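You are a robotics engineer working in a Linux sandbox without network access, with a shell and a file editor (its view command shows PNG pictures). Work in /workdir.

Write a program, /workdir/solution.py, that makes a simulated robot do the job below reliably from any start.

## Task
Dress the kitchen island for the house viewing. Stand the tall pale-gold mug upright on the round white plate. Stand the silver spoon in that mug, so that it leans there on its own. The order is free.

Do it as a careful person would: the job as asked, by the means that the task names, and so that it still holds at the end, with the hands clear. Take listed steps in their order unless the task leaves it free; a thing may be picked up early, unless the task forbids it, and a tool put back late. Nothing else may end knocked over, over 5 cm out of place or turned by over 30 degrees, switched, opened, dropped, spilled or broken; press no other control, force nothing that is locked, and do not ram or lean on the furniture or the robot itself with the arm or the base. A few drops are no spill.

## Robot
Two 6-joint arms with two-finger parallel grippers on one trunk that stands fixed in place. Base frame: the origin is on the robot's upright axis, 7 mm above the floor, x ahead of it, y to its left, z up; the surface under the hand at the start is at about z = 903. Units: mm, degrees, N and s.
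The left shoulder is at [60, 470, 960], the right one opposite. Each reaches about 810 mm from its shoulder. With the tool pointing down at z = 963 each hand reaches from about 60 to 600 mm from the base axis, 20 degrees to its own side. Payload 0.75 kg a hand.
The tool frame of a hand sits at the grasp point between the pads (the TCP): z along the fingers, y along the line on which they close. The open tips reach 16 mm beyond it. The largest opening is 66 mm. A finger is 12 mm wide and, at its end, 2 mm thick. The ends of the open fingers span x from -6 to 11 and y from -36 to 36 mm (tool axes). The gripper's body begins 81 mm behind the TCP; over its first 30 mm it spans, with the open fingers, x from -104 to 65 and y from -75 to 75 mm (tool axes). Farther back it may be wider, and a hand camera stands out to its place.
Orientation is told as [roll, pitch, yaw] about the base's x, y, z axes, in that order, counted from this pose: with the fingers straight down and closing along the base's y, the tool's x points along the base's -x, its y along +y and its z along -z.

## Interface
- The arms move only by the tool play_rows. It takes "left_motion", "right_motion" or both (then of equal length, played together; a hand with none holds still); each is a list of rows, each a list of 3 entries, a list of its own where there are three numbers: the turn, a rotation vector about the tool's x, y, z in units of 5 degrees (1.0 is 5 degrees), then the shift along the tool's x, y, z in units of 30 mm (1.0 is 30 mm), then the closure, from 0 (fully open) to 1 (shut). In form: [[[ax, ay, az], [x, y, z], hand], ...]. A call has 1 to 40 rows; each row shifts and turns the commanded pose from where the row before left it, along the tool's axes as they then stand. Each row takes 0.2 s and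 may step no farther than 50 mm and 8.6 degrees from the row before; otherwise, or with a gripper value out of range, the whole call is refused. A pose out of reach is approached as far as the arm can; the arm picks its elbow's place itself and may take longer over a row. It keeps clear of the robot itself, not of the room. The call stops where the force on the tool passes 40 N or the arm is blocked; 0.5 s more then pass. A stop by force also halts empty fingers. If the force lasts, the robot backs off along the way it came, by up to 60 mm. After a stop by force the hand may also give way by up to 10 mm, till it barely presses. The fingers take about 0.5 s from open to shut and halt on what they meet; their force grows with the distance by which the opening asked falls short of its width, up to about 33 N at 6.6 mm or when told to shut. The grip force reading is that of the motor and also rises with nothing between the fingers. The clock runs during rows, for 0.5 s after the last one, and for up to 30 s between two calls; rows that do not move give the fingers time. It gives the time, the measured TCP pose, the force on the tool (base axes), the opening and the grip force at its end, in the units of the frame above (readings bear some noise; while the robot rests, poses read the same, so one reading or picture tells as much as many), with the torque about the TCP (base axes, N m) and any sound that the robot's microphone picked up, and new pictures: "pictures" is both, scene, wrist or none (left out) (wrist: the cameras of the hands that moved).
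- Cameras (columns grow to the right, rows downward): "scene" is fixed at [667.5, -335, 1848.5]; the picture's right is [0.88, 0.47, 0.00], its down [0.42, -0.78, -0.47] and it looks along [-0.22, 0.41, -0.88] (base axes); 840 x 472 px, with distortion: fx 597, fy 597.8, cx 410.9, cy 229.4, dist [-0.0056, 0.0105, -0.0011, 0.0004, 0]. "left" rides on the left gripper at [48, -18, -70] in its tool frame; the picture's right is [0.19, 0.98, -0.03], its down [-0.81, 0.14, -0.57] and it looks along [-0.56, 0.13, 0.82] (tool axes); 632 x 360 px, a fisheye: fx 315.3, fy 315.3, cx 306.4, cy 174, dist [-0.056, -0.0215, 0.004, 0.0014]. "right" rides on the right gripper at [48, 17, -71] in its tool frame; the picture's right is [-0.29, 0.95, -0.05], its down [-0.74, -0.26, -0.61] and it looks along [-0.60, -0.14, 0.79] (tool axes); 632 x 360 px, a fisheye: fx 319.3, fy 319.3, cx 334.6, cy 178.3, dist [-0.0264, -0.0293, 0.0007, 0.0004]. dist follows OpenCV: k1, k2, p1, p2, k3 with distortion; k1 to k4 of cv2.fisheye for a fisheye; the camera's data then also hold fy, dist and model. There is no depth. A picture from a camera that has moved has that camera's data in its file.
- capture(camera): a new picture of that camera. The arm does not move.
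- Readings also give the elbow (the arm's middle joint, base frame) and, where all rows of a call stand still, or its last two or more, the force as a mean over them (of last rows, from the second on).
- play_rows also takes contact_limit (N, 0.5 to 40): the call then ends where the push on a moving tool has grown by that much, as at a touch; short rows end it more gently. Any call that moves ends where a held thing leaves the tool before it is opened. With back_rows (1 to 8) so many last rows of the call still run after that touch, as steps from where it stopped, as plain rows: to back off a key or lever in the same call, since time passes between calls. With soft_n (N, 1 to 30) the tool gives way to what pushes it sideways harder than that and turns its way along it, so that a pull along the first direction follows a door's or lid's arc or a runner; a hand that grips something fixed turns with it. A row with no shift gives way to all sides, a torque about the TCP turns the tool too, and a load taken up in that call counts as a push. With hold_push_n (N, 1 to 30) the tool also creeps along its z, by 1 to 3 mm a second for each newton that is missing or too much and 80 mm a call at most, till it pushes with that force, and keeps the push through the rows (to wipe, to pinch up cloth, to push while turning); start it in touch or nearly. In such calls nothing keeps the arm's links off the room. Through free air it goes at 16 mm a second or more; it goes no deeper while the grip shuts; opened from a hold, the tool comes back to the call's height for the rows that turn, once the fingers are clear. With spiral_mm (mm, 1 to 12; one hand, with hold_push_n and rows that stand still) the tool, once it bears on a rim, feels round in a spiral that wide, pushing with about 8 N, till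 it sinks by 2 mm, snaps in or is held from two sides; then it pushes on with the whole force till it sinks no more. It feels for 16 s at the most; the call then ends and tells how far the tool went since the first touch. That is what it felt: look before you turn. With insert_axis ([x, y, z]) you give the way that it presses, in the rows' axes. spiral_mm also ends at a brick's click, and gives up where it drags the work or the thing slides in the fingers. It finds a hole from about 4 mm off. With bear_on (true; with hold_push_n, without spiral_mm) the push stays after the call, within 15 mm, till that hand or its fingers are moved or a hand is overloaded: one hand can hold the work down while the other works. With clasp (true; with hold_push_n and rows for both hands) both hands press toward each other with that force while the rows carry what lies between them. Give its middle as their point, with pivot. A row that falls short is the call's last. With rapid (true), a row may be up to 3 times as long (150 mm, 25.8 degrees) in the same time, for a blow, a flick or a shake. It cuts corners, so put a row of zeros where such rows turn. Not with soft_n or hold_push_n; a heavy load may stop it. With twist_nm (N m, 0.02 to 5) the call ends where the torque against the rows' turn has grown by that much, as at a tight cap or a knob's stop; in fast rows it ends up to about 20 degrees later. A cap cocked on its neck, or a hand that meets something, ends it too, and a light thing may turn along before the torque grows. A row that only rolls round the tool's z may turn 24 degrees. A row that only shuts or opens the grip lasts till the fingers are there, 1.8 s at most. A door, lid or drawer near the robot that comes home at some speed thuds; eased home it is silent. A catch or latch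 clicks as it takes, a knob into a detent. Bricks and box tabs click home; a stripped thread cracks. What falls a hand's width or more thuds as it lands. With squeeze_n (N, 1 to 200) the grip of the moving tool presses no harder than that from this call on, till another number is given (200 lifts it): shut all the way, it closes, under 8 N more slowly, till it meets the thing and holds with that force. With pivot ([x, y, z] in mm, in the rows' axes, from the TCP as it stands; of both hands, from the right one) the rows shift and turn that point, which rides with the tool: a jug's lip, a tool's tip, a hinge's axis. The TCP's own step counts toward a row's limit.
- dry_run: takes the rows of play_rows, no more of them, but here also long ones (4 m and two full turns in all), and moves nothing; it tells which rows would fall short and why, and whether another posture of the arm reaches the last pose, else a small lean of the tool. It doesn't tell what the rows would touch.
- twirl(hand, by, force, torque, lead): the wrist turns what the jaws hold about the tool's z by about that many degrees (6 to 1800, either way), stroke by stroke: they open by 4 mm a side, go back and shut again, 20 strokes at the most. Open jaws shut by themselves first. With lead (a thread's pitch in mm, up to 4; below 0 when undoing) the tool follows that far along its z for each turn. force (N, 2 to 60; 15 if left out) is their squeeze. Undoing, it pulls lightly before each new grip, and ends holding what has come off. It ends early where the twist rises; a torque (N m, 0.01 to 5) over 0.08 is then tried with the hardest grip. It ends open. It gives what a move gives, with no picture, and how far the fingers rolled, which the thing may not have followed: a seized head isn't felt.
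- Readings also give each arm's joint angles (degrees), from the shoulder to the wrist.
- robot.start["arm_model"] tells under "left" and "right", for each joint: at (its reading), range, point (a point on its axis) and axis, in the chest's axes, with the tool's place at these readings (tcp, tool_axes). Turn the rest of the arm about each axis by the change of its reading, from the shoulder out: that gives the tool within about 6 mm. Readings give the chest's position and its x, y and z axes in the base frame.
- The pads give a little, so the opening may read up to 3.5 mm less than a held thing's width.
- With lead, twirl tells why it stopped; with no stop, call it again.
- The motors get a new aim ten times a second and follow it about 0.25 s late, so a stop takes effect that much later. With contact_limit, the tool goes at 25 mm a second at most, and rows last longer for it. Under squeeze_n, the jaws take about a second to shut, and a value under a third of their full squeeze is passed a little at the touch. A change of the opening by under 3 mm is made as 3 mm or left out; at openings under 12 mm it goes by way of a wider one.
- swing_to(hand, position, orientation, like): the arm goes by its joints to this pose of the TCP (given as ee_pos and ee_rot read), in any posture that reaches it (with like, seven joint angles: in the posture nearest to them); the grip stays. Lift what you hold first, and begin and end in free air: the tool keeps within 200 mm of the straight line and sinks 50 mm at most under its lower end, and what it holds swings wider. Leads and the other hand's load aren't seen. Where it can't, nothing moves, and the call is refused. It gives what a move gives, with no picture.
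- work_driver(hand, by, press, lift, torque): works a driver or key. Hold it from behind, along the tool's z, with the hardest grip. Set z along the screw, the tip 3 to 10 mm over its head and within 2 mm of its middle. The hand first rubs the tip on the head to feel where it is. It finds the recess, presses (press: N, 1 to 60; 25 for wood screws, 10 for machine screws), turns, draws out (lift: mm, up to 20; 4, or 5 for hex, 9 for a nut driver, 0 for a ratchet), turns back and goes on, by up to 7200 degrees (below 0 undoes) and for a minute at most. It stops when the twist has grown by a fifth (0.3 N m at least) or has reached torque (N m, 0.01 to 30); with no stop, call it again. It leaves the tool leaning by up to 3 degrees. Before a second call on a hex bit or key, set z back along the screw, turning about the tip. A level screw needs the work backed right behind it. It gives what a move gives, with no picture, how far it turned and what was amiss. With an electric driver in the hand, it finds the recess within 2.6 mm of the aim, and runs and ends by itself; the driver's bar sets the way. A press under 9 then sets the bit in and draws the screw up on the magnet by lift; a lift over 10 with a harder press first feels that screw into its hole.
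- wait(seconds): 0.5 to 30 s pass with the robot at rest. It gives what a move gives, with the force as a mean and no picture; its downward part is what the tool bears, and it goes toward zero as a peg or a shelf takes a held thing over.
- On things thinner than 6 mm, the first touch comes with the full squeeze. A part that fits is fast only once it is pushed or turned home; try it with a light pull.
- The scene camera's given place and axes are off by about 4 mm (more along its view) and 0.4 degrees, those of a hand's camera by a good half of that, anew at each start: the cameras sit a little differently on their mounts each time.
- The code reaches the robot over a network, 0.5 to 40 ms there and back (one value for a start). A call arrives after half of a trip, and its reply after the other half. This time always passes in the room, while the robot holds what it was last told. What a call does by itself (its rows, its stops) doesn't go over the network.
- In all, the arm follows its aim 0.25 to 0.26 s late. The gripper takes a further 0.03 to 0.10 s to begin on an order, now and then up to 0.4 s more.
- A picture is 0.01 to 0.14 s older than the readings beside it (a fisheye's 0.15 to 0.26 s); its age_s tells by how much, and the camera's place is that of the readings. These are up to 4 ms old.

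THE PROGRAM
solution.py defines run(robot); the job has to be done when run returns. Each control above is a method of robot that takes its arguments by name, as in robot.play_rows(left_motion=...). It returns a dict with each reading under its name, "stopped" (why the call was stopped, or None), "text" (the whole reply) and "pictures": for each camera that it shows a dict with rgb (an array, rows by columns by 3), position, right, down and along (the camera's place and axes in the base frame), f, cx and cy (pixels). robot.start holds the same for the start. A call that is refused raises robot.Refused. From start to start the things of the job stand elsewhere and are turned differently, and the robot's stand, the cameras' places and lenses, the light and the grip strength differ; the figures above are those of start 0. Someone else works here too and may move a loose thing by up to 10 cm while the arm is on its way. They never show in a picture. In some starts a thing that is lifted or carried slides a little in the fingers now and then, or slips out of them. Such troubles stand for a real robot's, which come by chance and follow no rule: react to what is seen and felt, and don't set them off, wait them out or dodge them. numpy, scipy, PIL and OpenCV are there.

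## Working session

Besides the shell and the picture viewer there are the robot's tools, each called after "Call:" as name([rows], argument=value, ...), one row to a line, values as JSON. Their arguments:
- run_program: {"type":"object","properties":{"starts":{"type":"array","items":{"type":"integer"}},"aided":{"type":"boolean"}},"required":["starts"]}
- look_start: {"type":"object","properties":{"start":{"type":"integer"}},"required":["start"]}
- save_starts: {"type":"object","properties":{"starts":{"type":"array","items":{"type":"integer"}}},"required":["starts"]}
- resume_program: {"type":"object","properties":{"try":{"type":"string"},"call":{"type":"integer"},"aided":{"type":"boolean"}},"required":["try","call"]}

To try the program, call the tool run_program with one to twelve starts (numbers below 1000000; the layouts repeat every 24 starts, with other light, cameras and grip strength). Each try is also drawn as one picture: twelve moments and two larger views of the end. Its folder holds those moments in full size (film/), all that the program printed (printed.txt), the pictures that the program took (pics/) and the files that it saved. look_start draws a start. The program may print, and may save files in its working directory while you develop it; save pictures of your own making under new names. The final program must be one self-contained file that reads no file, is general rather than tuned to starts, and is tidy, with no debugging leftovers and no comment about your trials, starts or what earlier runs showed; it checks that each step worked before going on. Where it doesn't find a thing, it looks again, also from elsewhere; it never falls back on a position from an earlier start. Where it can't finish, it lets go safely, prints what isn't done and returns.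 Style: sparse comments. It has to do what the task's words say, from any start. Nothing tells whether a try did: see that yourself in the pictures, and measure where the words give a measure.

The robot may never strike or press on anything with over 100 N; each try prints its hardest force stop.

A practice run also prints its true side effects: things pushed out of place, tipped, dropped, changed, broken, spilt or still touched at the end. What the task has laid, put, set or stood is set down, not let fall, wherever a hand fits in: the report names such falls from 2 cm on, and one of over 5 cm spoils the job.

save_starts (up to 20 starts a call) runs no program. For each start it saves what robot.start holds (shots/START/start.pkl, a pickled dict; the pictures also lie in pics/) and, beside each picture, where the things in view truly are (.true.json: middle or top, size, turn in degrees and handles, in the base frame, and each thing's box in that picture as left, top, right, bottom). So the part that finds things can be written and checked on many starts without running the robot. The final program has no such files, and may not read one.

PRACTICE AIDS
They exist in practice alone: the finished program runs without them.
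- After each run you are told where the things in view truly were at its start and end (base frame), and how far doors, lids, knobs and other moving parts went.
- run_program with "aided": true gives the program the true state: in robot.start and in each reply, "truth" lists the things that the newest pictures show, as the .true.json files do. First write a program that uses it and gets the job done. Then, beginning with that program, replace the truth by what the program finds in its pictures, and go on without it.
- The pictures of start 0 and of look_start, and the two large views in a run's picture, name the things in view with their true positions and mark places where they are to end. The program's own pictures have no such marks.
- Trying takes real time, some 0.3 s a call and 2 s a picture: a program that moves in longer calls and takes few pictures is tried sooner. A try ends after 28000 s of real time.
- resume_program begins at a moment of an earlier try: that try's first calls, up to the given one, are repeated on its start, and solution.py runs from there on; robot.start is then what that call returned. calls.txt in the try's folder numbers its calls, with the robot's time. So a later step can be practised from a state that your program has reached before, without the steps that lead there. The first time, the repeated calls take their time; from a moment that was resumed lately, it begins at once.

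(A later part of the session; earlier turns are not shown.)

View /workdir/pics/m0.png

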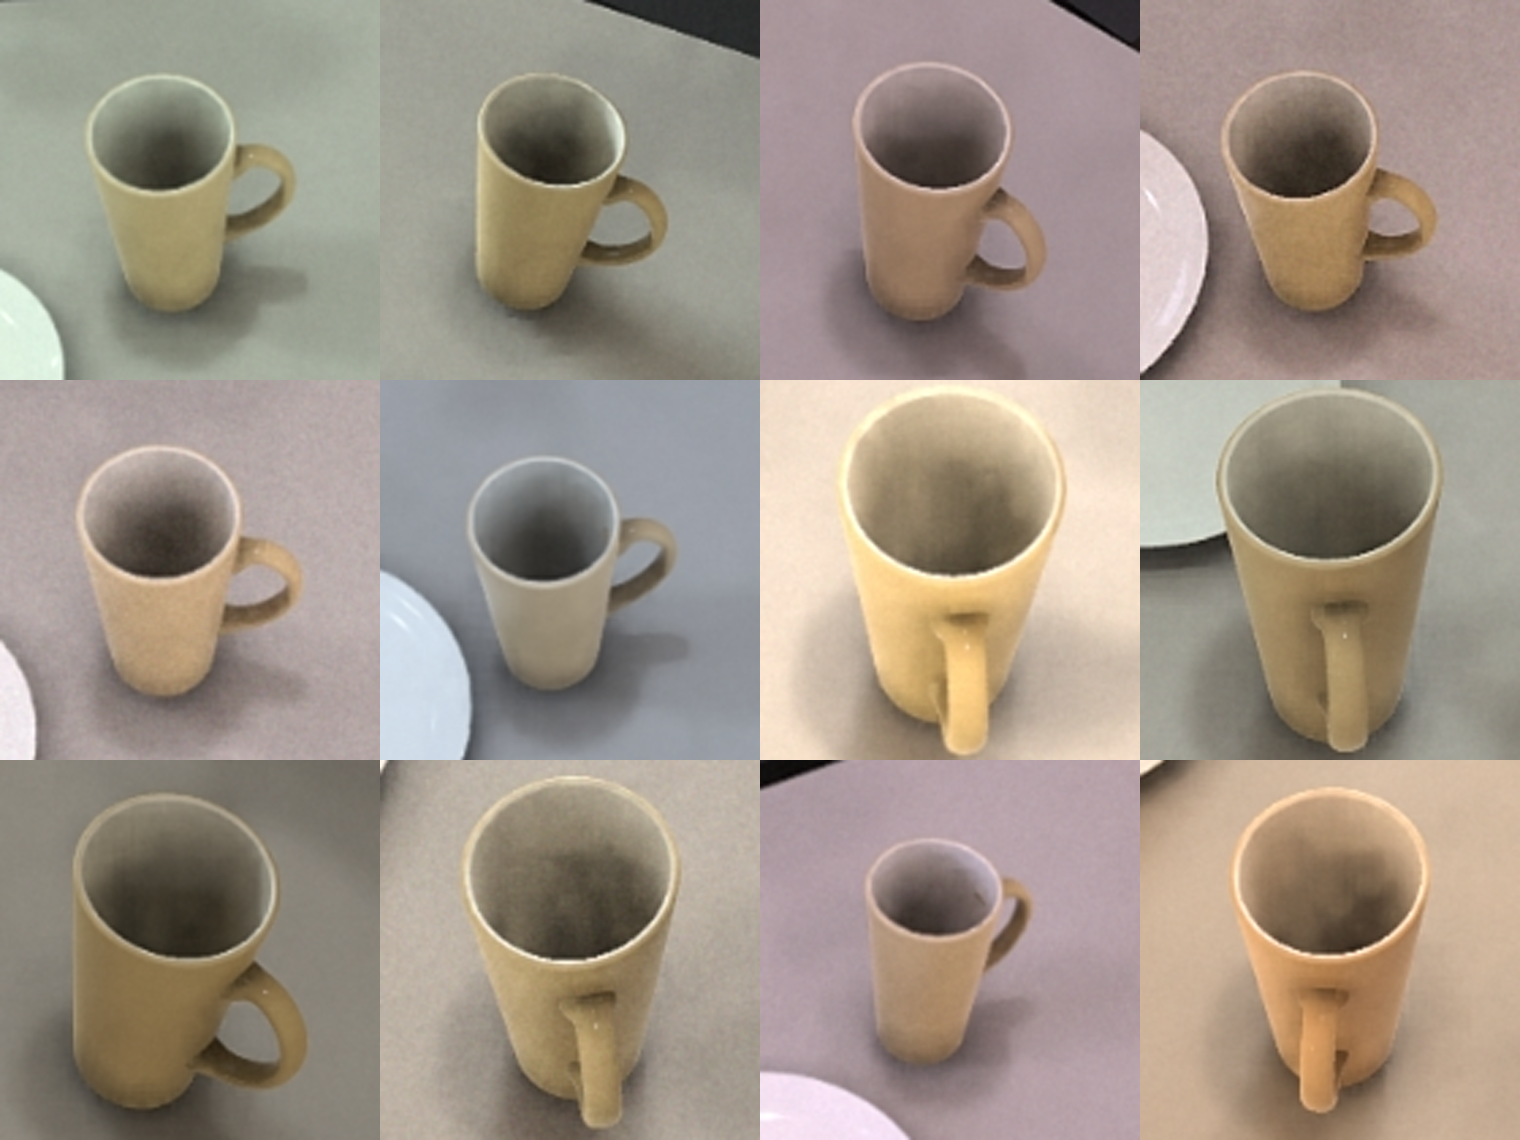

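View /workdir/pics/m1.png

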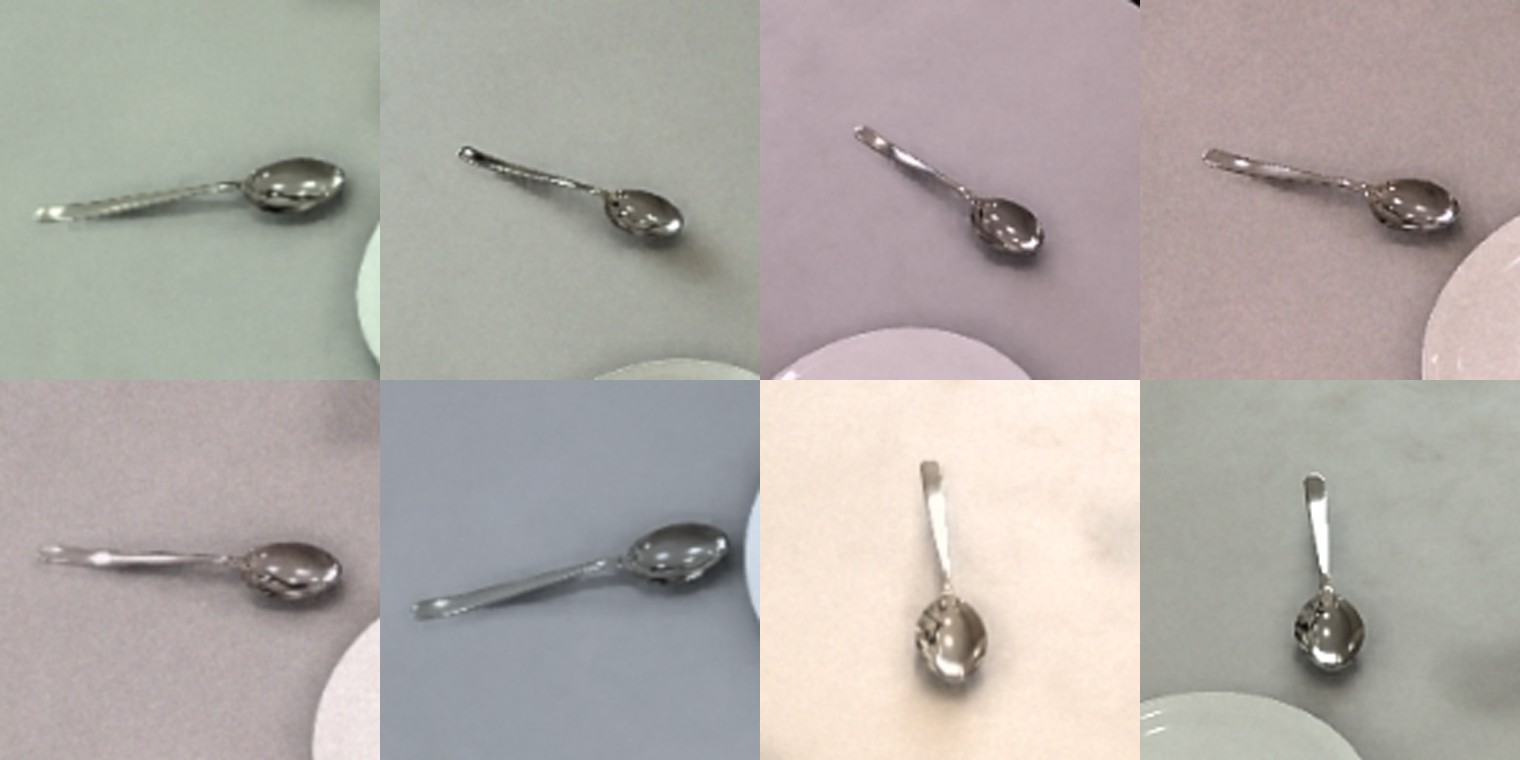

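```bash
mkdir -p /workdir/dev && cd /workdir && cat > dev/base0.py <<'EOF'
import numpy as np, cv2, pickle
from scipy.spatial.transform import Rotation as Rot
R0 = np.diag([-1., 1., -1.])
np.set_printoptions(precision=1, suppress=True, linewidth=200)
def unit(v):
    v=np.asarray(v,float); return v/np.linalg.norm(v)
def rz(a): return Rot.from_euler('z',a,degrees=True).as_matrix()
def ry(a): return Rot.from_euler('y',a,degrees=True).as_matrix()
def aim(az,pitch): return rz(az)@ry(90+pitch)
def hdir(a): return np.array([np.cos(np.radians(a)),np.sin(np.radians(a)),0])
def rv(R): return Rot.from_matrix(R).as_rotvec(degrees=True)
def rm(v): return Rot.from_rotvec(v,degrees=True).as_matrix()
class Bot:
    def __init__(s,robot):
        s.r=robot; s.last=robot.start; s.log=[('start',robot.start)]
        s.cmd={h:s.pose(h) for h in ('left','right')}
        s.grip={h:0. for h in s.cmd}
    def pose(s,h):
        return np.array(s.last[h+'_ee_pos'],float), Rot.from_euler('xyz',s.last[h+'_ee_rot'],degrees=True).as_matrix()@R0
    def move(s,h,p=None,R=None,grip=None,step=30,turn=7,hold=0,tag='',**kw):
        p0,Ra=s.cmd[h]
        p=p0 if p is None else np.array(p,float); R=Ra if R is None else R
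        if grip is not None: s.grip[h]=grip
        w=rv(Ra.T@R)
        n=int(max(1,np.ceil(np.linalg.norm(p-p0)/step),np.ceil(np.linalg.norm(w)/turn)))
        rows=[];Rc=Ra
        for i in range(n):
            rows.append([list(w/n/5),list(Rc.T@(p-p0)/n/30),s.grip[h]]); Rc=Rc@rm(w/n)
        rows+=[[[0,0,0],[0,0,0],s.grip[h]]]*hold
        s.last=s.r.play_rows(**{h+'_motion':rows},**kw); s.log.append((tag,s.last))
        s.cmd[h]=(p,R)
        pm,Rm=s.pose(h)
        print(tag,h,'t',s.last['time_s'],'cmd',p,'err',pm-p,rv(Rm@R.T),'F',s.last[h+'_wrist_force'],'w',s.last[h+'_width'],s.last[h+'_finger_force'],'q',s.last[h+'_joint angles'],s.last['stopped'])
        return s.last
    def save(s):
        pickle.dump(s.log,open('log.pkl','wb'))
def thing(rep,name,key='centre'):
    t=rep['truth']
    if isinstance(t,dict): t=t['things']
    for x in t:
        if x['name']==name and key in x: return x
EOF
cat > dev/e1.py <<'EOF'
def run(robot):
    b=Bot(robot)
    print(robot.start['truth'])
    m=thing(robot.start,'latte mug'); sp=thing(robot.start,'spoon')
    hp=np.array(m['handles'][0]); R=aim(m['yaw']+180,35)
    b.move('left',hp-R[:,2]*160,R,pictures='both',tag='far')
    print(b.last['text'])
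    b.move('left',hold=3,tag='still')
    b.move('left',hold=3,tag='still')
    b.move('left',hp-R[:,2]*100,R,hold=2,pictures='both',tag='mid')
    b.move('left',hp-R[:,2]*50,R,hold=2,pictures='both',tag='near')
    d=hdir(sp['yaw']); e=np.array(sp['centre'])-d*(sp['size'][0]/2-15)
    R=aim(sp['yaw'],65)
    b.move('right',e-R[:,2]*140,R,hold=2,pictures='both',tag='sfar')
    b.move('right',e-R[:,2]*60,R,hold=2,pictures='both',tag='snear')
    print(b.last['text'])
    print(robot.dry_run(right_motion=[[[0,0,0],[-10,0,0],0]]))
    b.save()
EOF
cat dev/base0.py dev/e1.py > solution.py
```

```text
(no output)
```

Call:
run_program(starts=[3], aided=true)

```text
start 3: the program ran to its end; ended at 14 s after 8 calls; force stops 0; side effects: none; picture: runs/003_start3/film.png
truly, at the start (base frame, mm): latte mug middle [469.0, 123.0, 987.0], turned 89.0 degrees; side plate top [543.0, -58.0, 916.0], turned 179.0 degrees; spoon middle [464.0, -265.0, 919.0], turned 89.0 degrees; gold mug top [469.0, 105.0, 917.0], turned 89.0 degrees; side plate middle [543.0, -58.0, 920.0], turned 179.0 degrees
truly, at the end (base frame, mm): latte mug middle [469.0, 123.0, 987.0], turned 89.0 degrees; side plate top [543.0, -58.0, 916.0], turned 179.0 degrees; spoon middle [464.0, -265.0, 919.0], turned 89.0 degrees; gold mug top [469.0, 105.0, 917.0], turned 89.0 degrees; side plate middle [543.0, -58.0, 920.0], turned 179.0 degrees
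 2.3 -3.5] [1.3 0.5 0.4] F [-15.7, -0.4, -5.6] w 66.0 0.1 q [-0.6, 11.0, 0.0, 85.2, 53.7, 87.5, -95.3] None
still left t 6.2 cmd [ 472.3  311.  1095.8] err [-0.8  2.3 -3.5] [1.3 0.5 0.4] F [-15.5, 0.7, -5.2] w 66.0 0.1 q [-0.6, 11.0, 0.0, 85.2, 53.7, 87.5, -95.3] None
mid left t 7.7 cmd [ 471.4  261.9 1061.4] err [0.8 1.7 0.6] [ 1.3 -0.2  0. ] F [2.5, 1.4, 6.3] w 66.0 0.1 q [6.3, 12.5, 0.0, 89.0, 54.8, 78.9, -96.4] None
near left t 9.0 cmd [ 470.7  221.  1032.7] err [1.4 1.7 1.6] [ 1.3 -0.4  0.1] F [3.6, 0.8, 6.2] w 66.0 0.1 q [11.8, 14.8, 0.0, 91.1, 56.3, 71.8, -97.2] None
sfar right t 12.8 cmd [ 461.5 -406.6 1045.9] err [-1.1  0.2 -0.4] [0.8 0.4 0.1] F [-16.9, 1.8, -8.0] w 66.0 0.0 q [-3.3, 8.2, 0.0, 86.2, 25.7, 87.4, -94.0] None
snear right t 14.3 cmd [ 462.1 -372.8  973.4] err [ 1.1 -0.8  5.5] [ 0.8 -0.3  0.1] F [3.5, -1.3, 7.1] w 66.0 0.0 q [1.4, 10.5, 0.0, 96.0, 26.8, 73.9, -95.5] None
time_s: 14.3
left_ee_pos: [472.0, 222.5, 1034.3]
left_ee_rot: [0.6, -53.7, -91.5]
left_wrist_force: [2.2, 0.4, 5.9]
left_mean force: [2.44, 0.82, 6.16]
left_wrist_torque: [0.14, 0.24, -0.29]
left_width: 66.0
left_finger_force: 0.1
left_joint angles: [11.8, 14.8, 0.0, 91.1, 56.3, 71.8, -97.2]
left_elbow: [192.0, 443.0, 1234.9]
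right_ee_pos: [463.2, -373.6, 978.9]
right_ee_rot: [-0.3, -25.8, 89.2]
right_wrist_force: [3.5, -1.3, 7.1]
right_mean force: [2.67, -0.72, 7.06]
right_wrist_torque: [-0.1, 0.38, 0.18]
right_width: 66.0
right_finger_force: 0.0
right_joint angles: [1.4, 10.5, 0.0, 96.0, 26.8, 73.9, -95.5]
right_elbow: [173.0, -467.0, 1244.0]
right joints allow a turn about the tool's z of: [270.0, -80.0]
chest position: [0.1, -0.2, 960.2]
chest axes: [[1.0, 0.0, 0.0], [0.0, 1.0, 0.0], [0.0, 0.0, 1.0]]
{'stopped': None, 'text': 'every row is in reach', 'every row is in reach': '', 'truth': [{'name': 'latte mug', 'centre': [469.0, 123.0, 987.0], 'size': [124.0, 86.0, 154.0], 'yaw': 89.0, 'tilt': 0, 'foot_top_z': [910.0, 1064.0], 'handles': [[470.0, 180.0, 1004.0]]}, {'name': 'side plate', 'top': [543.0, -58.0, 916.0], 'size': [108.0, 108.0], 'yaw': 179.0}, {'name': 'spoon', 'centre': [464.0, -265.0, 919.0], 'size': [195.0, 41.0, 18.0], 'yaw': 89.0, 'tilt': 0, 'foot_top_z': [910.0, 928.0], 'handles': [[463.0, -292.0, 919.0]]}, {'name': 'gold mug', 'top': [469.0, 105.0, 917.0], 'size': [40.0, 40.0], 'yaw': 89.0}, {'name': 'side plate', 'centre': [543.0, -58.0, 920.0], 'size': [186.0, 183.0, 20.0], 'yaw': 179.0, 'tilt': 0, 'foot_top_z': [910.0, 930.0]}], 'pictures': {}}
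```

```bash
cd /workdir; ls runs/003_start3 runs/003_start3/*/ && grep -E "^(far|still)" runs/003_start3/printed.txt; cat runs/003_start3/calls.txt | cut -c1-200; cat > dev/tools.py <<'EOF'
import numpy as np, cv2, pickle, json, glob
def project(c,P):
    P=np.atleast_2d(P)-c['position']; A=np.array([c['right'],c['down'],c['along']]); Q=P@A.T
    k=c['dist']
    if c['model']=='fisheye':
        r=np.hypot(Q[:,0],Q[:,1])+1e-9; t=np.arctan2(r,Q[:,2]); d=t*(1+k[0]*t**2+k[1]*t**4+k[2]*t**6+k[3]*t**8)
        x,y=Q[:,0]*d/r,Q[:,1]*d/r
    else:
        a,b=Q[:,0]/Q[:,2],Q[:,1]/Q[:,2]; r2=a*a+b*b; g=1+k[0]*r2+k[1]*r2**2+k[4]*r2**3
        x=a*g+2*k[2]*a*b+k[3]*(r2+2*a*a); y=b*g+k[2]*(r2+2*b*b)+2*k[3]*a*b
    return np.c_[c['f']*x+c['cx'],c['fy']*y+c['cy']]
def tile(ims,n,size=None):
    if size is None: size=(ims[0].shape[1],ims[0].shape[0])
    ims=[cv2.resize(i,size,interpolation=cv2.INTER_AREA if i.shape[1]>size[0] else cv2.INTER_CUBIC) for i in ims]
    while len(ims)%n: ims.append(np.zeros_like(ims[0]))
    return np.vstack([np.hstack(ims[i:i+n]) for i in range(0,len(ims),n)])
EOF
python3 -c "
import sys;sys.path.insert(0,'dev')
from tools import *
L=pickle.load(open('runs/003_start3/log.pkl','rb'))
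ims=[]
a=np.linspace(0,6.28,40)
for tag,r in L[1:]:
    for h in ('left','right'):
        if h in r['pictures']:
            c=r['pictures'][h]; im=c['rgb'][:,:,::-1].copy()
            P=np.vstack([np.c_[469+43*np.cos(a),104+43*np.sin(a),1064+0*a],[[470,180,1004],[462.3,-362.5,912],[465.7,-167.5,925]],np.c_[543+92*np.cos(a),-58+92*np.sin(a),930+0*a]])
            for u in project(c,P): cv2.circle(im,(int(u[0]),int(u[1])),1,(0,0,255),-1)
            u=project(c,np.array(r[h+'_ee_pos']))[0]; cv2.circle(im,(int(u[0]),int(u[1])),3,(255,0,0),-1)
            ims.append(im)
ims.append(L[-1][1]['pictures']['scene']['rgb'][:,:,::-1])
cv2.imwrite('pics/a.png',tile(ims,2,(758,432)))
"
```

```text
runs/003_start3:
calls.txt
film
film.png
log.pkl
pics
printed.txt
solution.py

runs/003_start3/film/:
00_0s.png
01_4s.png
02_4s.png
03_8s.png
04_8s.png
05_9s.png
06_9s.png
07_13s.png
08_13s.png
09_14s.png
10_14s.png
11_14s.png

runs/003_start3/pics/:
000_left.json
000_left.png
000_right.json
000_right.png
000_scene.json
000_scene.png
001_left.json
001_left.png
001_scene.json
001_scene.png
004_left.json
004_left.png
004_scene.json
004_scene.png
005_left.json
005_left.png
005_scene.json
005_scene.png
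006_right.json
006_right.png
006_scene.json
006_scene.png
007_right.json
007_right.png
007_scene.json
007_scene.png
far left t 3.5 cmd [ 472.3  311.  1095.8] err [-1.6  3.2 -3.6] [1.4 0.5 0.6] F [-16.1, -0.9, -6.4] w 66.0 0.0 q [-0.6, 10.8, 0.0, 85.4, 53.6, 87.5, -95.3] None
still left t 4.9 cmd [ 472.3  311.  1095.8] err [-0.8  2.3 -3.5] [1.3 0.5 0.4] F [-15.7, -0.4, -5.6] w 66.0 0.1 q [-0.6, 11.0, 0.0, 85.2, 53.7, 87.5, -95.3] None
still left t 6.2 cmd [ 472.3  311.  1095.8] err [-0.8  2.3 -3.5] [1.3 0.5 0.4] F [-15.5, 0.7, -5.2] w 66.0 0.1 q [-0.6, 11.0, 0.0, 85.2, 53.7, 87.5, -95.3] None
1 3.5 s play_rows
2 4.9 s play_rows
3 6.2 s play_rows
4 7.7 s play_rows
5 9.0 s play_rows
6 12.8 s play_rows
7 14.3 s play_rows
8 14.3 s dry_run
```

View /workdir/pics/a.png

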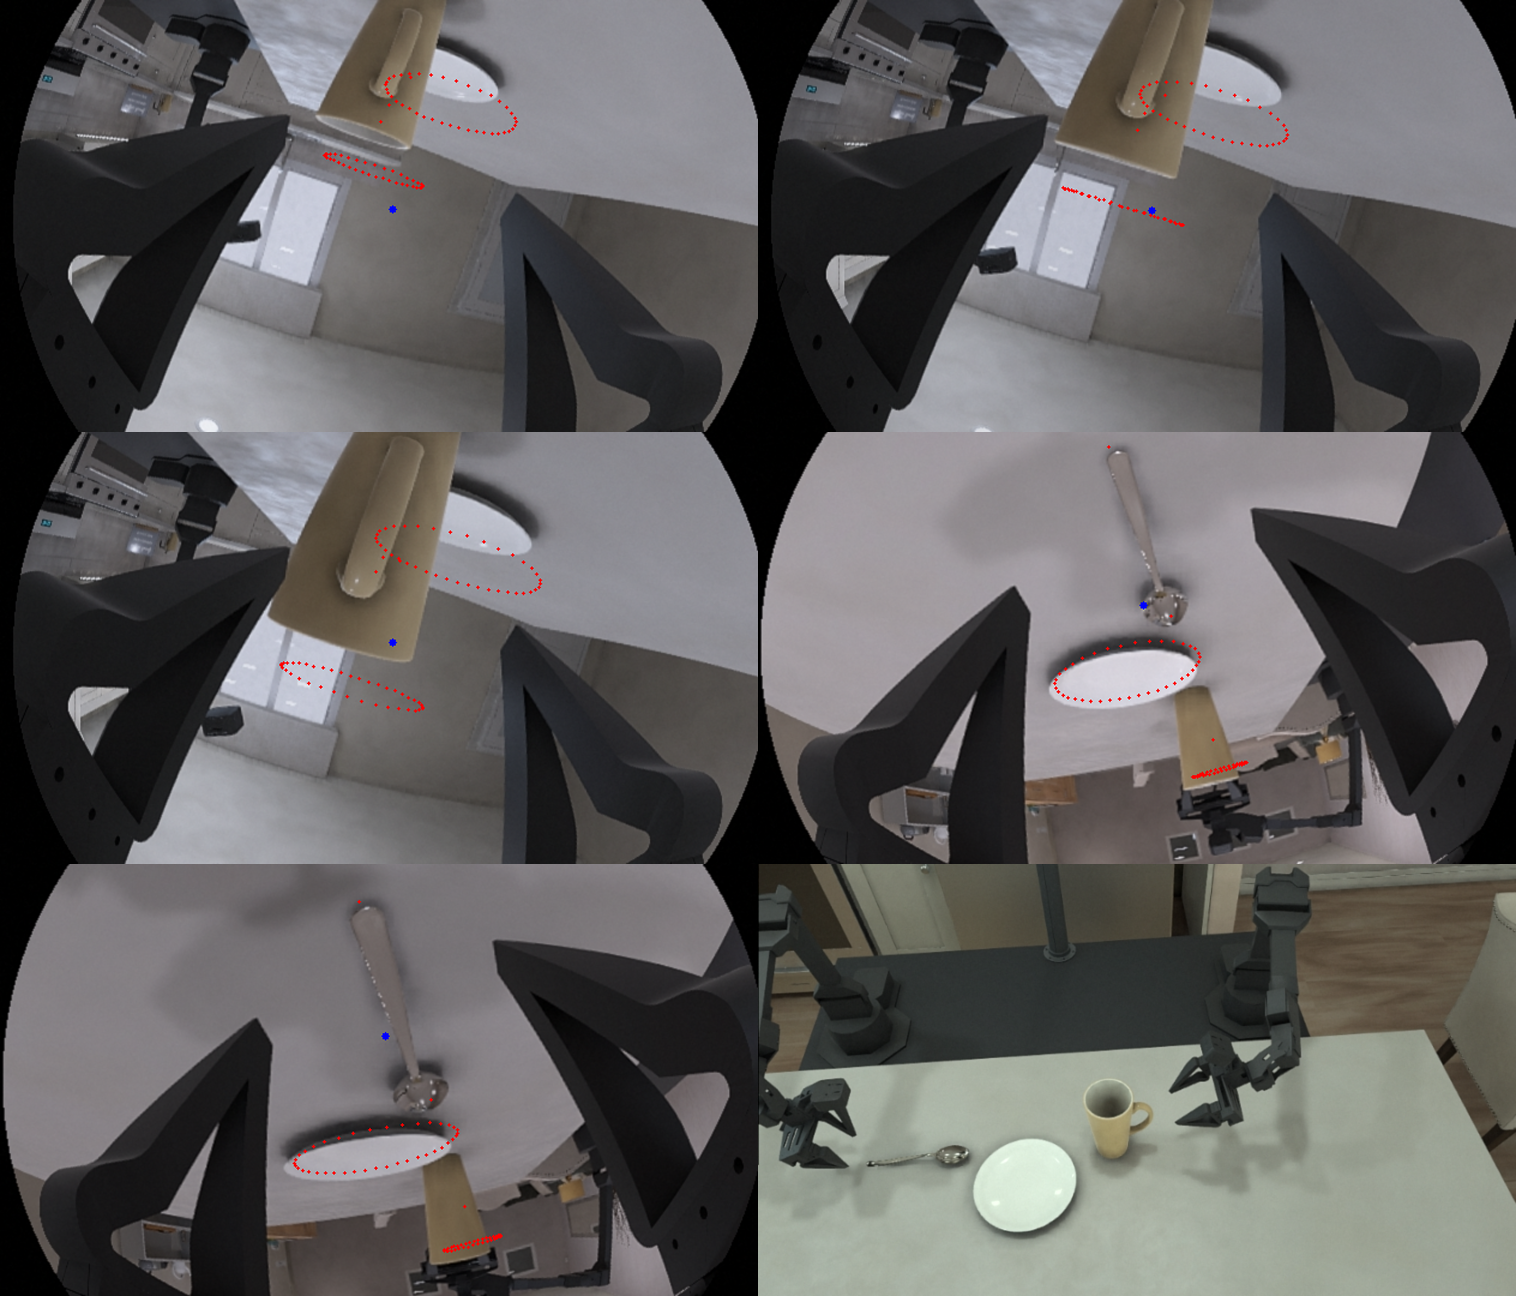

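```bash
cd /workdir && cat > dev/e2.py <<'EOF'
def run(robot):
    b=Bot(robot)
    def T():
        m=thing(b.last,'latte mug'); print('    mug',m['centre'],m['yaw'],m['tilt'],m['foot_top_z'],m['handles'], 'tcp',b.last['left_ee_pos'])
    m=thing(robot.start,'latte mug'); sp=thing(robot.start,'spoon'); pl=thing(robot.start,'side plate','top')
    hp=np.array(m['handles'][0]); d=hdir(m['yaw']); ax=np.array(m['centre'])-d*(m['size'][0]-m['size'][1])/2
    R=aim(0,38)
    b.move('left',ax-[125,-18,0],R,hold=2,pictures='both',tag='side')
    b.move('right',np.array(sp['centre'])+[-90,-10,32],aim(5,50),hold=2,pictures='both',tag='sside')
    b.move('right',np.array(sp['centre'])+[-20,-10,90],aim(5,110),hold=2,pictures='both',tag='stop')
    b.move('right',[300,-400,1150],aim(0,90),tag='park')
    b.move('left',hp+[-130,80,100],aim(-45,45),tag='via')
    R=aim(m['yaw']+180,45)
    b.move('left',hp-R[:,2]*120,R,hold=2,pictures='both',tag='far')
    b.move('left',hp-R[:,2]*50,R,hold=2,pictures='both',tag='near')
    g=hp-d*8+[0,0,5]
    b.move('left',g,R,hold=2,step=10,pictures='both',tag='at');T()
    b.move('left',grip=1,hold=4,pictures='both',tag='shut');T()
    b.move('left',g+[0,0,45],step=10,hold=2,pictures='both',tag='lift');T()
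    b.move('left',hold=10,pictures='scene',tag='wait');T()
    for az,xy in ((-60,(560,150)),(-35,(700,90)),(-35,(730,40))):
        Q=rz(az-(m['yaw']+180)); 
        p=np.array([xy[0],xy[1],ax[2]+45])+Q@(g-ax)
        b.move('left',p,Q@R,step=15,turn=4,hold=2,pictures='both',tag='carry');T()
    for i in range(6):
        p=p-[0,0,10]
        b.move('left',p,step=5,hold=2,pictures='scene',tag='down');T()
    b.move('left',grip=0,hold=4,pictures='both',tag='open');T()
    b.move('left',p-(Q@R)[:,2]*80,pictures='both',tag='back');T()
    b.save()
EOF
cat dev/base0.py dev/e2.py > solution.py
```

```text
(no output)
```

Call:
run_program(starts=[19], aided=true)

```text
start 19: the program ran to its end; ended at 45 s after 22 calls; force stops 0; side effects: gold mug tipped; picture: runs/004_start19/film.png
truly, at the start (base frame, mm): latte mug middle [501.0, 146.0, 988.0], turned 88.0 degrees; side plate top [657.0, -130.0, 917.0], turned -21.0 degrees; spoon middle [488.0, -241.0, 920.0], turned 88.0 degrees; side plate middle [657.0, -130.0, 921.0], turned -21.0 degrees
truly, at the end (base frame, mm): latte mug middle [627.0, 73.0, 940.0], turned 56.0 degrees; side plate top [657.0, -130.0, 917.0], turned -21.0 degrees; spoon middle [488.0, -241.0, 920.0], turned 88.0 degrees; gold mug top [558.0, 96.0, 941.0], turned 56.0 degrees; side plate middle [657.0, -130.0, 921.0], turned -21.0 degrees
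7.0, 95.0, 998.0] 108.0 34 [891.0, 1104.0] [[640.0, 139.0, 1037.0]] tcp [643.5, 131.5, 1044.3]
carry left t 33.4 cmd [ 674.8   79.9 1055. ] err [-11.9  39.3  -5. ] [ 1.8 -0.7  0.4] F [-17.8, 14.1, -3.9] w 10.9 22.6 q [29.6, 51.8, 0.0, 20.0, 2.4, 63.8, -5.9] None
    mug [655.0, 85.0, 996.0] 103.0 41 [888.0, 1104.0] [[653.0, 127.0, 1038.0]] tcp [662.9, 119.2, 1050.0]
down left t 34.8 cmd [ 674.8   79.9 1045. ] err [-13.3  34.6  -3.3] [ 1.2 -0.5  0.6] F [-22.5, 14.7, -7.0] w 10.5 22.1 q [29.9, 50.1, 0.0, 25.1, 2.7, 60.2, -5.5] None
    mug [653.0, 80.0, 995.0] 99.0 43 [887.0, 1102.0] [[656.0, 124.0, 1035.0]] tcp [661.5, 114.5, 1041.7]
down left t 36.1 cmd [ 674.8   79.9 1035. ] err [-8.3 38.6  3.4] [ 0.7 -1.3  1.2] F [24.6, -9.8, 16.3] w 10.1 22.2 q [29.5, 49.3, 0.0, 27.6, 2.6, 57.6, -5.5] None
    mug [656.0, 83.0, 994.0] 95.0 43 [887.0, 1101.0] [[661.0, 128.0, 1033.0]] tcp [666.5, 118.5, 1038.4]
down left t 37.5 cmd [ 674.8   79.9 1025. ] err [-7.  41.5 11.3] [ 0.4 -2.   1.5] F [25.1, -8.8, 19.5] w 9.8 22.2 q [29.2, 47.4, 0.0, 32.0, 2.6, 54.2, -5.5] None
    mug [656.0, 84.0, 994.0] 94.0 43 [887.0, 1100.0] [[662.0, 130.0, 1031.0]] tcp [667.8, 121.4, 1036.3]
down left t 38.8 cmd [ 674.8   79.9 1015. ] err [-13.2  34.2  -5.8] [1.  0.  0.6] F [14.6, -6.6, 9.2] w 7.7 22.6 q [29.9, 47.4, 0.0, 36.3, 3.2, 51.9, -5.9] None
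    mug [627.0, 75.0, 988.0] 71.0 43 [895.0, 1081.0] [[655.0, 124.0, 1007.0]] tcp [661.6, 114.1, 1009.2]
down left t 40.1 cmd [ 674.8   79.9 1005. ] err [-13.5  32.5 -11.9] [0.9 0.6 0.7] F [21.8, -10.6, 8.0] w 6.5 21.5 q [30.0, 47.6, 0.0, 38.8, 3.6, 49.8, -5.8] None
    mug [615.0, 79.0, 983.0] 59.0 46 [895.0, 1072.0] [[655.0, 123.0, 991.0]] tcp [661.3, 112.4, 993.1]
down left t 41.5 cmd [674.8  79.9 995. ] err [-14.8  31.2 -16.4] [1.  1.1 0.6] F [22.4, -11.6, 6.3] w 6.4 22.3 q [30.1, 47.8, 0.0, 41.1, 3.8, 47.9, -5.9] None
    mug [610.0, 81.0, 976.0] 56.0 53 [887.0, 1065.0] [[653.0, 121.0, 977.0]] tcp [660.0, 111.1, 978.6]
open left t 43.4 cmd [674.8  79.9 995. ] err [-16.5  31.1 -21.2] [1.9 1.2 0.2] F [-10.6, 7.0, -5.5] w 65.8 0.1 q [30.2, 47.8, 0.0, 41.8, 3.3, 47.7, -6.3] None
    mug [624.0, 69.0, 943.0] 56.0 85 [878.0, 1008.0] [[669.0, 106.0, 929.0]] tcp [658.3, 111.0, 973.8]
back left t 44.6 cmd [ 628.5  112.3 1051.6] err [-15.3  24.9 -29.2] [ 2.3  2.  -0.2] F [22.9, -14.6, 4.4] w 66.0 0.1 q [30.2, 32.8, 0.0, 58.9, 3.9, 46.5, -7.0] None
    mug [627.0, 73.0, 940.0] 56.0 85 [869.0, 1011.0] [[670.0, 107.0, 918.0]] tcp [613.2, 137.2, 1022.4]
```

```bash
cd /workdir && head -22 runs/004_start19/printed.txt; python3 -c "
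import sys;sys.path.insert(0,'dev')
from tools import *
L=pickle.load(open('runs/004_start19/log.pkl','rb'))
ims=[]
print(L[14][1]['text'][:400])
for tag,r in L[1:]:
    for h in ('left','right'):
        if h in r['pictures'] and tag in ('side','sside','stop','at','lift'):
            ims.append(r['pictures'][h]['rgb'][:,:,::-1].copy())
    if tag=='lift': ims.append(r['pictures']['scene']['rgb'][:,:,::-1])
cv2.imwrite('pics/a.png',tile(ims,2,(758,432)))
"
```

```text
side left t 5.0 cmd [375.3 145.  988. ] err [-1.1  3.3 -5.2] [1.1 0.2 0.1] F [-4.1, 12.8, -0.1] w 66.0 0.1 q [64.2, 7.3, 0.0, 111.3, -61.6, 54.1, 99.1] None
sside right t 7.3 cmd [ 398. -251.  952.] err [0.1 2.  1. ] [ 0.1  0.2 -0.1] F [5.5, 8.4, 3.1] w 66.0 0.0 q [44.9, -3.4, 0.0, 124.9, -45.7, 35.0, 72.9] None
stop right t 10.1 cmd [ 468. -251. 1010.] err [-1.1  0.2  1. ] [ 0.3 -0.1 -0.1] F [-26.7, -11.5, -9.2] w 66.0 0.0 q [25.3, 36.7, 0.0, 46.9, 7.8, 115.0, 22.4] None
park right t 12.4 cmd [ 300. -400. 1150.] err [ 3.   0.3 -2.2] [ 0.6  0.3 -0. ] F [10.9, 3.6, 8.1] w 66.0 0.0 q [15.6, -17.7, 0.0, 91.5, 0.7, 106.3, 15.8] None
via left t 14.3 cmd [ 374.  283. 1105.] err [  1.3  -1.1 -14.6] [1.7 1.1 0.1] F [2.0, -2.1, -7.7] w 66.0 0.1 q [23.0, -22.9, 0.0, 117.3, 20.0, 46.5, -30.8] None
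far left t 16.6 cmd [ 507.   287.8 1089.9] err [-2.2 -1.6 -3.9] [0.9 0.2 0.2] F [-18.5, 1.1, -7.5] w 66.0 0.1 q [5.7, 18.6, 0.0, 70.6, 43.9, 88.0, -86.6] None
near left t 18.2 cmd [ 505.2  238.3 1040.4] err [-0.2  2.2 -0.6] [ 0.9 -0.3 -0. ] F [1.6, 1.0, 6.4] w 66.0 0.1 q [11.4, 20.4, 0.0, 76.6, 44.4, 78.2, -88.5] None
at left t 20.4 cmd [ 503.7  195.  1010. ] err [ 0.1  2.6 -1.2] [ 1.  -0.4 -0.2] F [-0.2, 1.0, 4.4] w 66.0 0.0 q [16.6, 23.4, 0.0, 78.0, 45.0, 71.6, -88.0] None
    mug [501.0, 146.0, 988.0] 88.0 0 [911.0, 1065.0] [[504.0, 203.0, 1005.0]] tcp [503.8, 197.6, 1008.8]
shut left t 22.1 cmd [ 503.7  195.  1010. ] err [ 0.1  2.4 -1.5] [ 0.9 -0.3 -0.2] F [-4.8, 2.1, 3.1] w 14.0 22.5 q [16.6, 23.4, 0.0, 78.0, 45.1, 71.6, -88.0] None
    mug [501.0, 146.0, 988.0] 88.0 0 [911.0, 1065.0] [[503.0, 203.0, 1005.0]] tcp [503.8, 197.4, 1008.5]
lift left t 24.0 cmd [ 503.7  195.  1055. ] err [ -0.    0.5 -15.5] [ 1.7  1.1 -0.2] F [-10.4, 2.3, -9.2] w 14.0 22.1 q [17.0, 23.3, 0.0, 71.9, 43.2, 76.9, -82.0] None
    mug [500.0, 153.0, 999.0] 87.0 22 [903.0, 1095.0] [[503.0, 200.0, 1035.0]] tcp [503.7, 195.5, 1039.5]
wait left t 26.8 cmd [ 503.7  195.  1055. ] err [ -0.    0.5 -15.5] [ 1.7  1.1 -0.2] F [-11.1, 2.1, -8.6] w 14.0 22.4 q [17.0, 23.3, 0.0, 71.9, 43.2, 76.9, -82.0] None
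    mug [500.0, 153.0, 999.0] 87.0 22 [903.0, 1095.0] [[503.0, 200.0, 1035.0]] tcp [503.7, 195.5, 1039.5]
carry left t 29.5 cmd [ 526.8  209.5 1055. ] err [  0.5  -2.  -21.2] [ 1.4  2.2 -0.5] F [16.8, -5.2, 1.3] w 11.4 21.7 q [19.6, 14.5, 0.0, 86.0, 35.8, 51.1, -56.4] None
    mug [520.0, 162.0, 997.0] 89.0 22 [898.0, 1097.0] [[525.0, 213.0, 1029.0]] tcp [527.3, 207.5, 1033.8]
carry left t 32.5 cmd [ 644.8  129.9 1055. ] err [ -1.3   1.6 -10.7] [ 1.5  0.4 -0.2] F [-27.1, 17.0, -11.3] w 11.1 22.4 q [29.1, 40.2, 0.0, 42.6, 4.3, 53.6, -7.7] None
    mug [647.0, 95.0, 998.0] 108.0 34 [891.0, 1104.0] [[640.0, 139.0, 1037.0]] tcp [643.5, 131.5, 1044.3]
carry left t 33.4 cmd [ 674.8   79.9 1055. ] err [-11.9  39.3  -5. ] [ 1.8 -0.7  0.4] F [-17.8, 14.1, -3.9] w 10.9 22.6 q [29.6, 51.8, 0.0, 20.0, 2.4, 63.8, -5.9] None
    mug [655.0, 85.0, 996.0] 103.0 41 [888.0, 1104.0] [[653.0, 127.0, 1038.0]] tcp [662.9, 119.2, 1050.0]
down left t 34.8 cmd [ 674.8   79.9 1045. ] err [-13.3  34.6  -3.3] [ 1.2 -0.5  0.6] F [-22.5, 14.7, -7.0] w 10.5 22.1 q [29.9, 50.1, 0.0, 25.1, 2.7, 60.2, -5.5] None
time_s: 33.4
left_ee_pos: [662.9, 119.2, 1050.0]
left_ee_rot: [2.6, -44.5, -36.4]
left_wrist_force: [-17.8, 14.1, -3.9]
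left_wrist_torque: [0.01, -0.23, -0.06]
left_width: 10.9
left_finger_force: 22.6
left_joint angles: [29.6, 51.8, 0.0, 20.0, 2.4, 63.8, -5.9]
left_elbow: [296.9, 334.9, 1099.0]
left hand out of reach, approached as far as the arm can: row 2 (row 2: the arm is stretched; short by 4
```

View /workdir/pics/a.png

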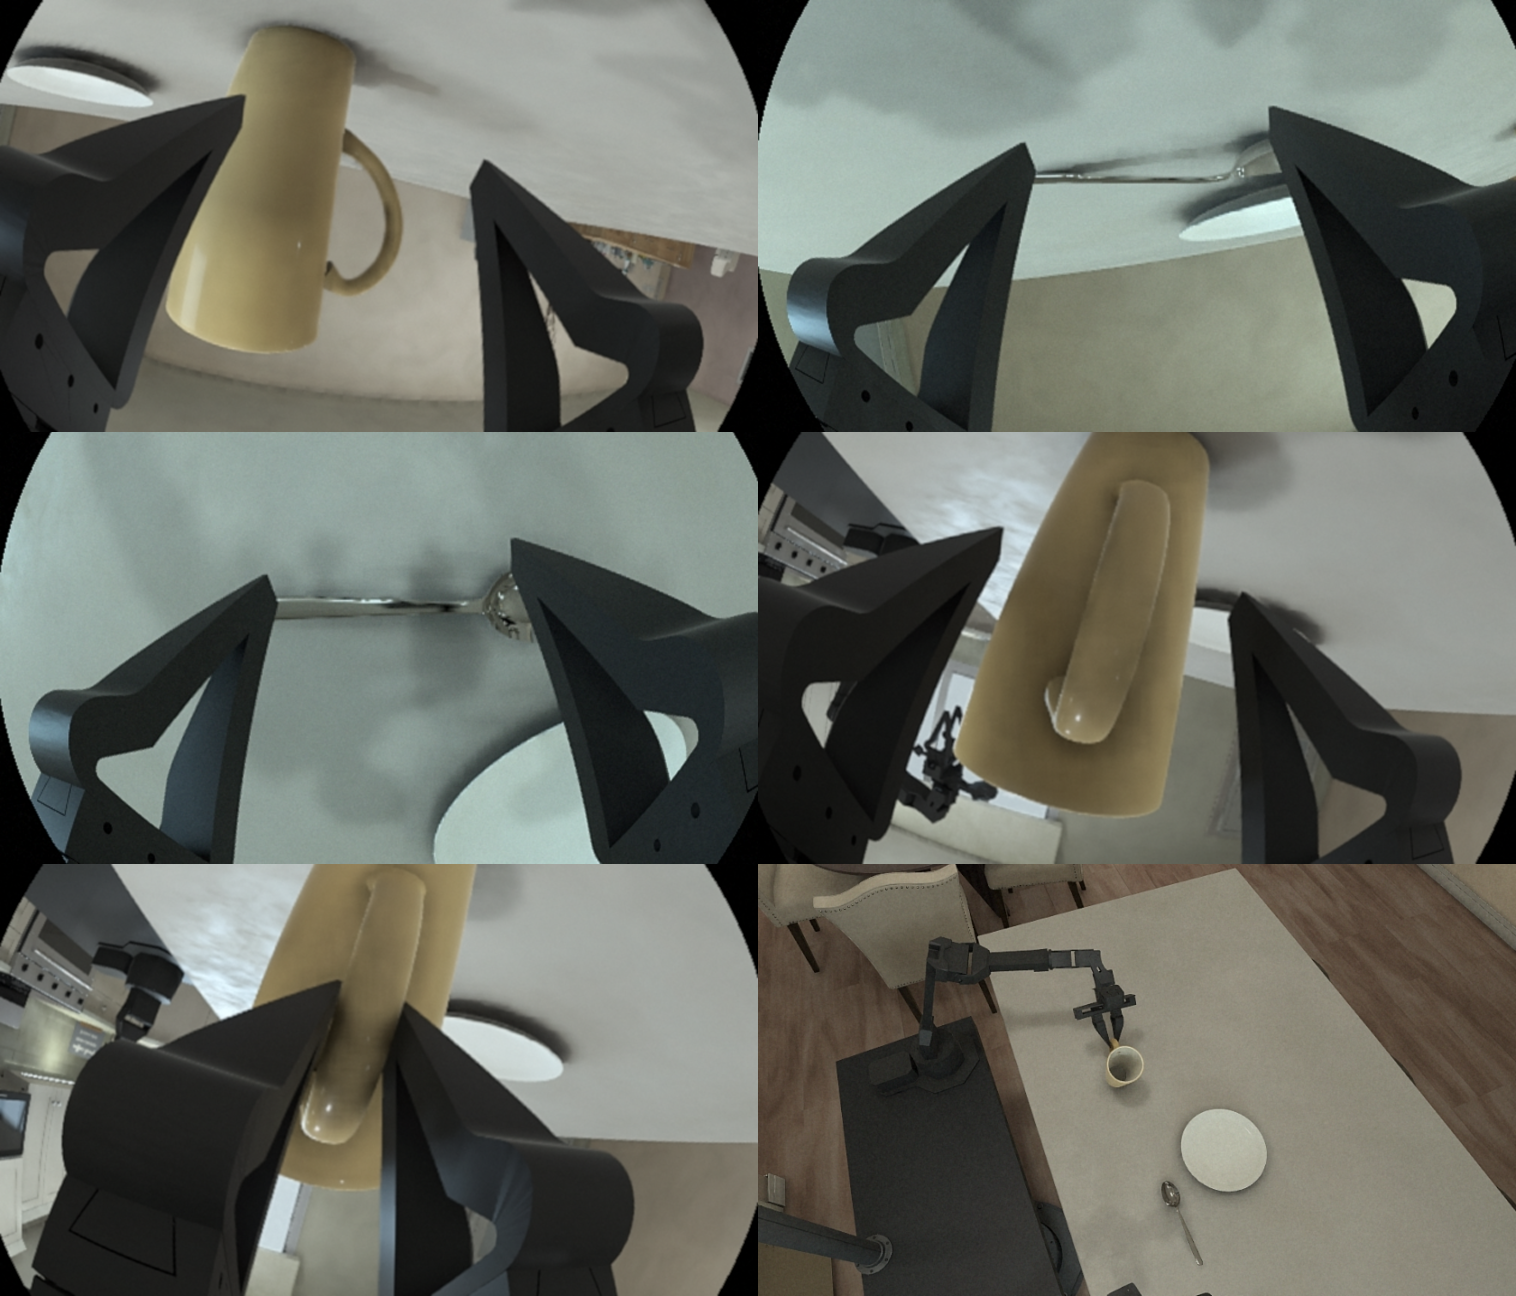

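```bash
cd /workdir && cat > dev/shape.py <<'EOF'
import sys;sys.path.insert(0,'dev')
from tools import *
from base0 import *
from scipy.optimize import least_squares
from scipy.ndimage import distance_transform_edt, map_coordinates
L=pickle.load(open('runs/004_start19/log.pkl','rb'))
c=dict(L[1][1]['pictures']['left']); print({k:v for k,v in c.items() if k!='rgb'})
lab=cv2.cvtColor(c['rgb'],cv2.COLOR_RGB2LAB).astype(float)
ax=np.array([500.3,127,911.]); d=hdir(88)
def cam(x):
    q=dict(c); R=rm(x[:3]); q['position']=c['position']+x[3:6]
    for k in ('right','down','along'): q[k]=R@c[k]
    return q
m=cv2.GaussianBlur(lab[...,2],(0,0),.7)>143
sd=distance_transform_edt(~m)-distance_transform_edt(m)
dark=cv2.dilate((lab[...,0]<60).astype(np.uint8),np.ones((9,9)))
def pts(x):
    C=c['position']+x[3:6]-ax; a0=np.arctan2(C[1],C[0]); D=np.hypot(C[0],C[1]); r0=x[6]; r1=43
    rc=r0+(r1-r0)*C[2]/154; t=np.arccos(rc/D); P=[]
    for s in (-1,1):
        for z in np.linspace(8,150,30):
            r=r0+(r1-r0)*z/154; P.append([r*np.cos(a0+s*t),r*np.sin(a0+s*t),z])
    for a in np.linspace(-t,t,20)*.85: P.append([r1*np.cos(a0+a),r1*np.sin(a0+a),153.5]); P.append([(r0-1.5)*np.cos(a0+a),(r0-1.5)*np.sin(a0+a),0])
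    return np.array(P)+ax
def f(x):
    u=project(cam(x),pts(x)); r=map_coordinates(sd,u.T[::-1],order=1,mode='nearest')*(1-map_coordinates(dark,u.T[::-1],order=0))
    return np.r_[r,x[:3]/4,x[3:6]/6]
x=least_squares(f,np.r_[np.zeros(6),29],loss='soft_l1',diff_step=None,x_scale=1).x; x=least_squares(f,x,loss='cauchy').x; print(x)
S=5
r,z=np.meshgrid(np.arange(-50,90,1/S),np.arange(170,-10,-1/S))
u=project(cam(x),ax+r.reshape(-1,1)*d+z.reshape(-1,1)*[0,0,1]).reshape(*r.shape,2).astype(np.float32)
im=cv2.remap(c['rgb'][:,:,::-1].copy(),u[...,0],u[...,1],cv2.INTER_CUBIC)
for a in range(-50,90,10): cv2.line(im,((a+50)*S,0),((a+50)*S,2000),(255,0,0),1); cv2.putText(im,str(a),((a+50)*S,12),0,.4,(0,0,255))
for a in range(0,170,10): cv2.line(im,(0,(170-a)*S),(2000,(170-a)*S),(255,0,0),1); cv2.putText(im,str(a),(0,(170-a)*S),0,.4,(0,0,255))
# spoon from above, in scene pictures
out=[]
for s in (24,27,33,9,14,3,16):
    st=pickle.load(open(f'shots/{s}/start.pkl','rb')); t=json.load(open(f'shots/{s}/pics/000_scene.true.json'))['things'][2]
    k=t['size'][0]/200
    a,b=np.meshgrid(np.arange(-120,120,.5),np.arange(32,-32,-.5))
    u=project(st['pictures']['scene'],np.array(t['centre'])+k*a.reshape(-1,1)*hdir(t['yaw'])+k*b.reshape(-1,1)*hdir(t['yaw']+90)).reshape(*a.shape,2).astype(np.float32)
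    o=cv2.remap(st['pictures']['scene']['rgb'][:,:,::-1].copy(),u[...,0],u[...,1],cv2.INTER_CUBIC); o[:8,::20]=255;out.append(o)
o=np.vstack(out); o=cv2.copyMakeBorder(o,0,im.shape[0]-o.shape[0],0,0,0)
cv2.imwrite('pics/a.png',np.hstack([im,o]))
EOF
python3 dev/shape.py
```

```text
{'position': array([286.2, 139.7, 987.9]), 'right': array([-0.2,  1. , -0.2]), 'down': array([-0.1,  0.2,  1. ]), 'along': array([1. , 0.2, 0. ]), 'f': 328.2, 'cx': 311.1, 'cy': 187.8, 'fy': 328.2, 'dist': array([-0.1, -0. ,  0. ,  0. ]), 'model': 'fisheye', 'age_s': 0.178}
[ 0.4  1.9  2.7  2.4  1.   6.5 30.3]
```

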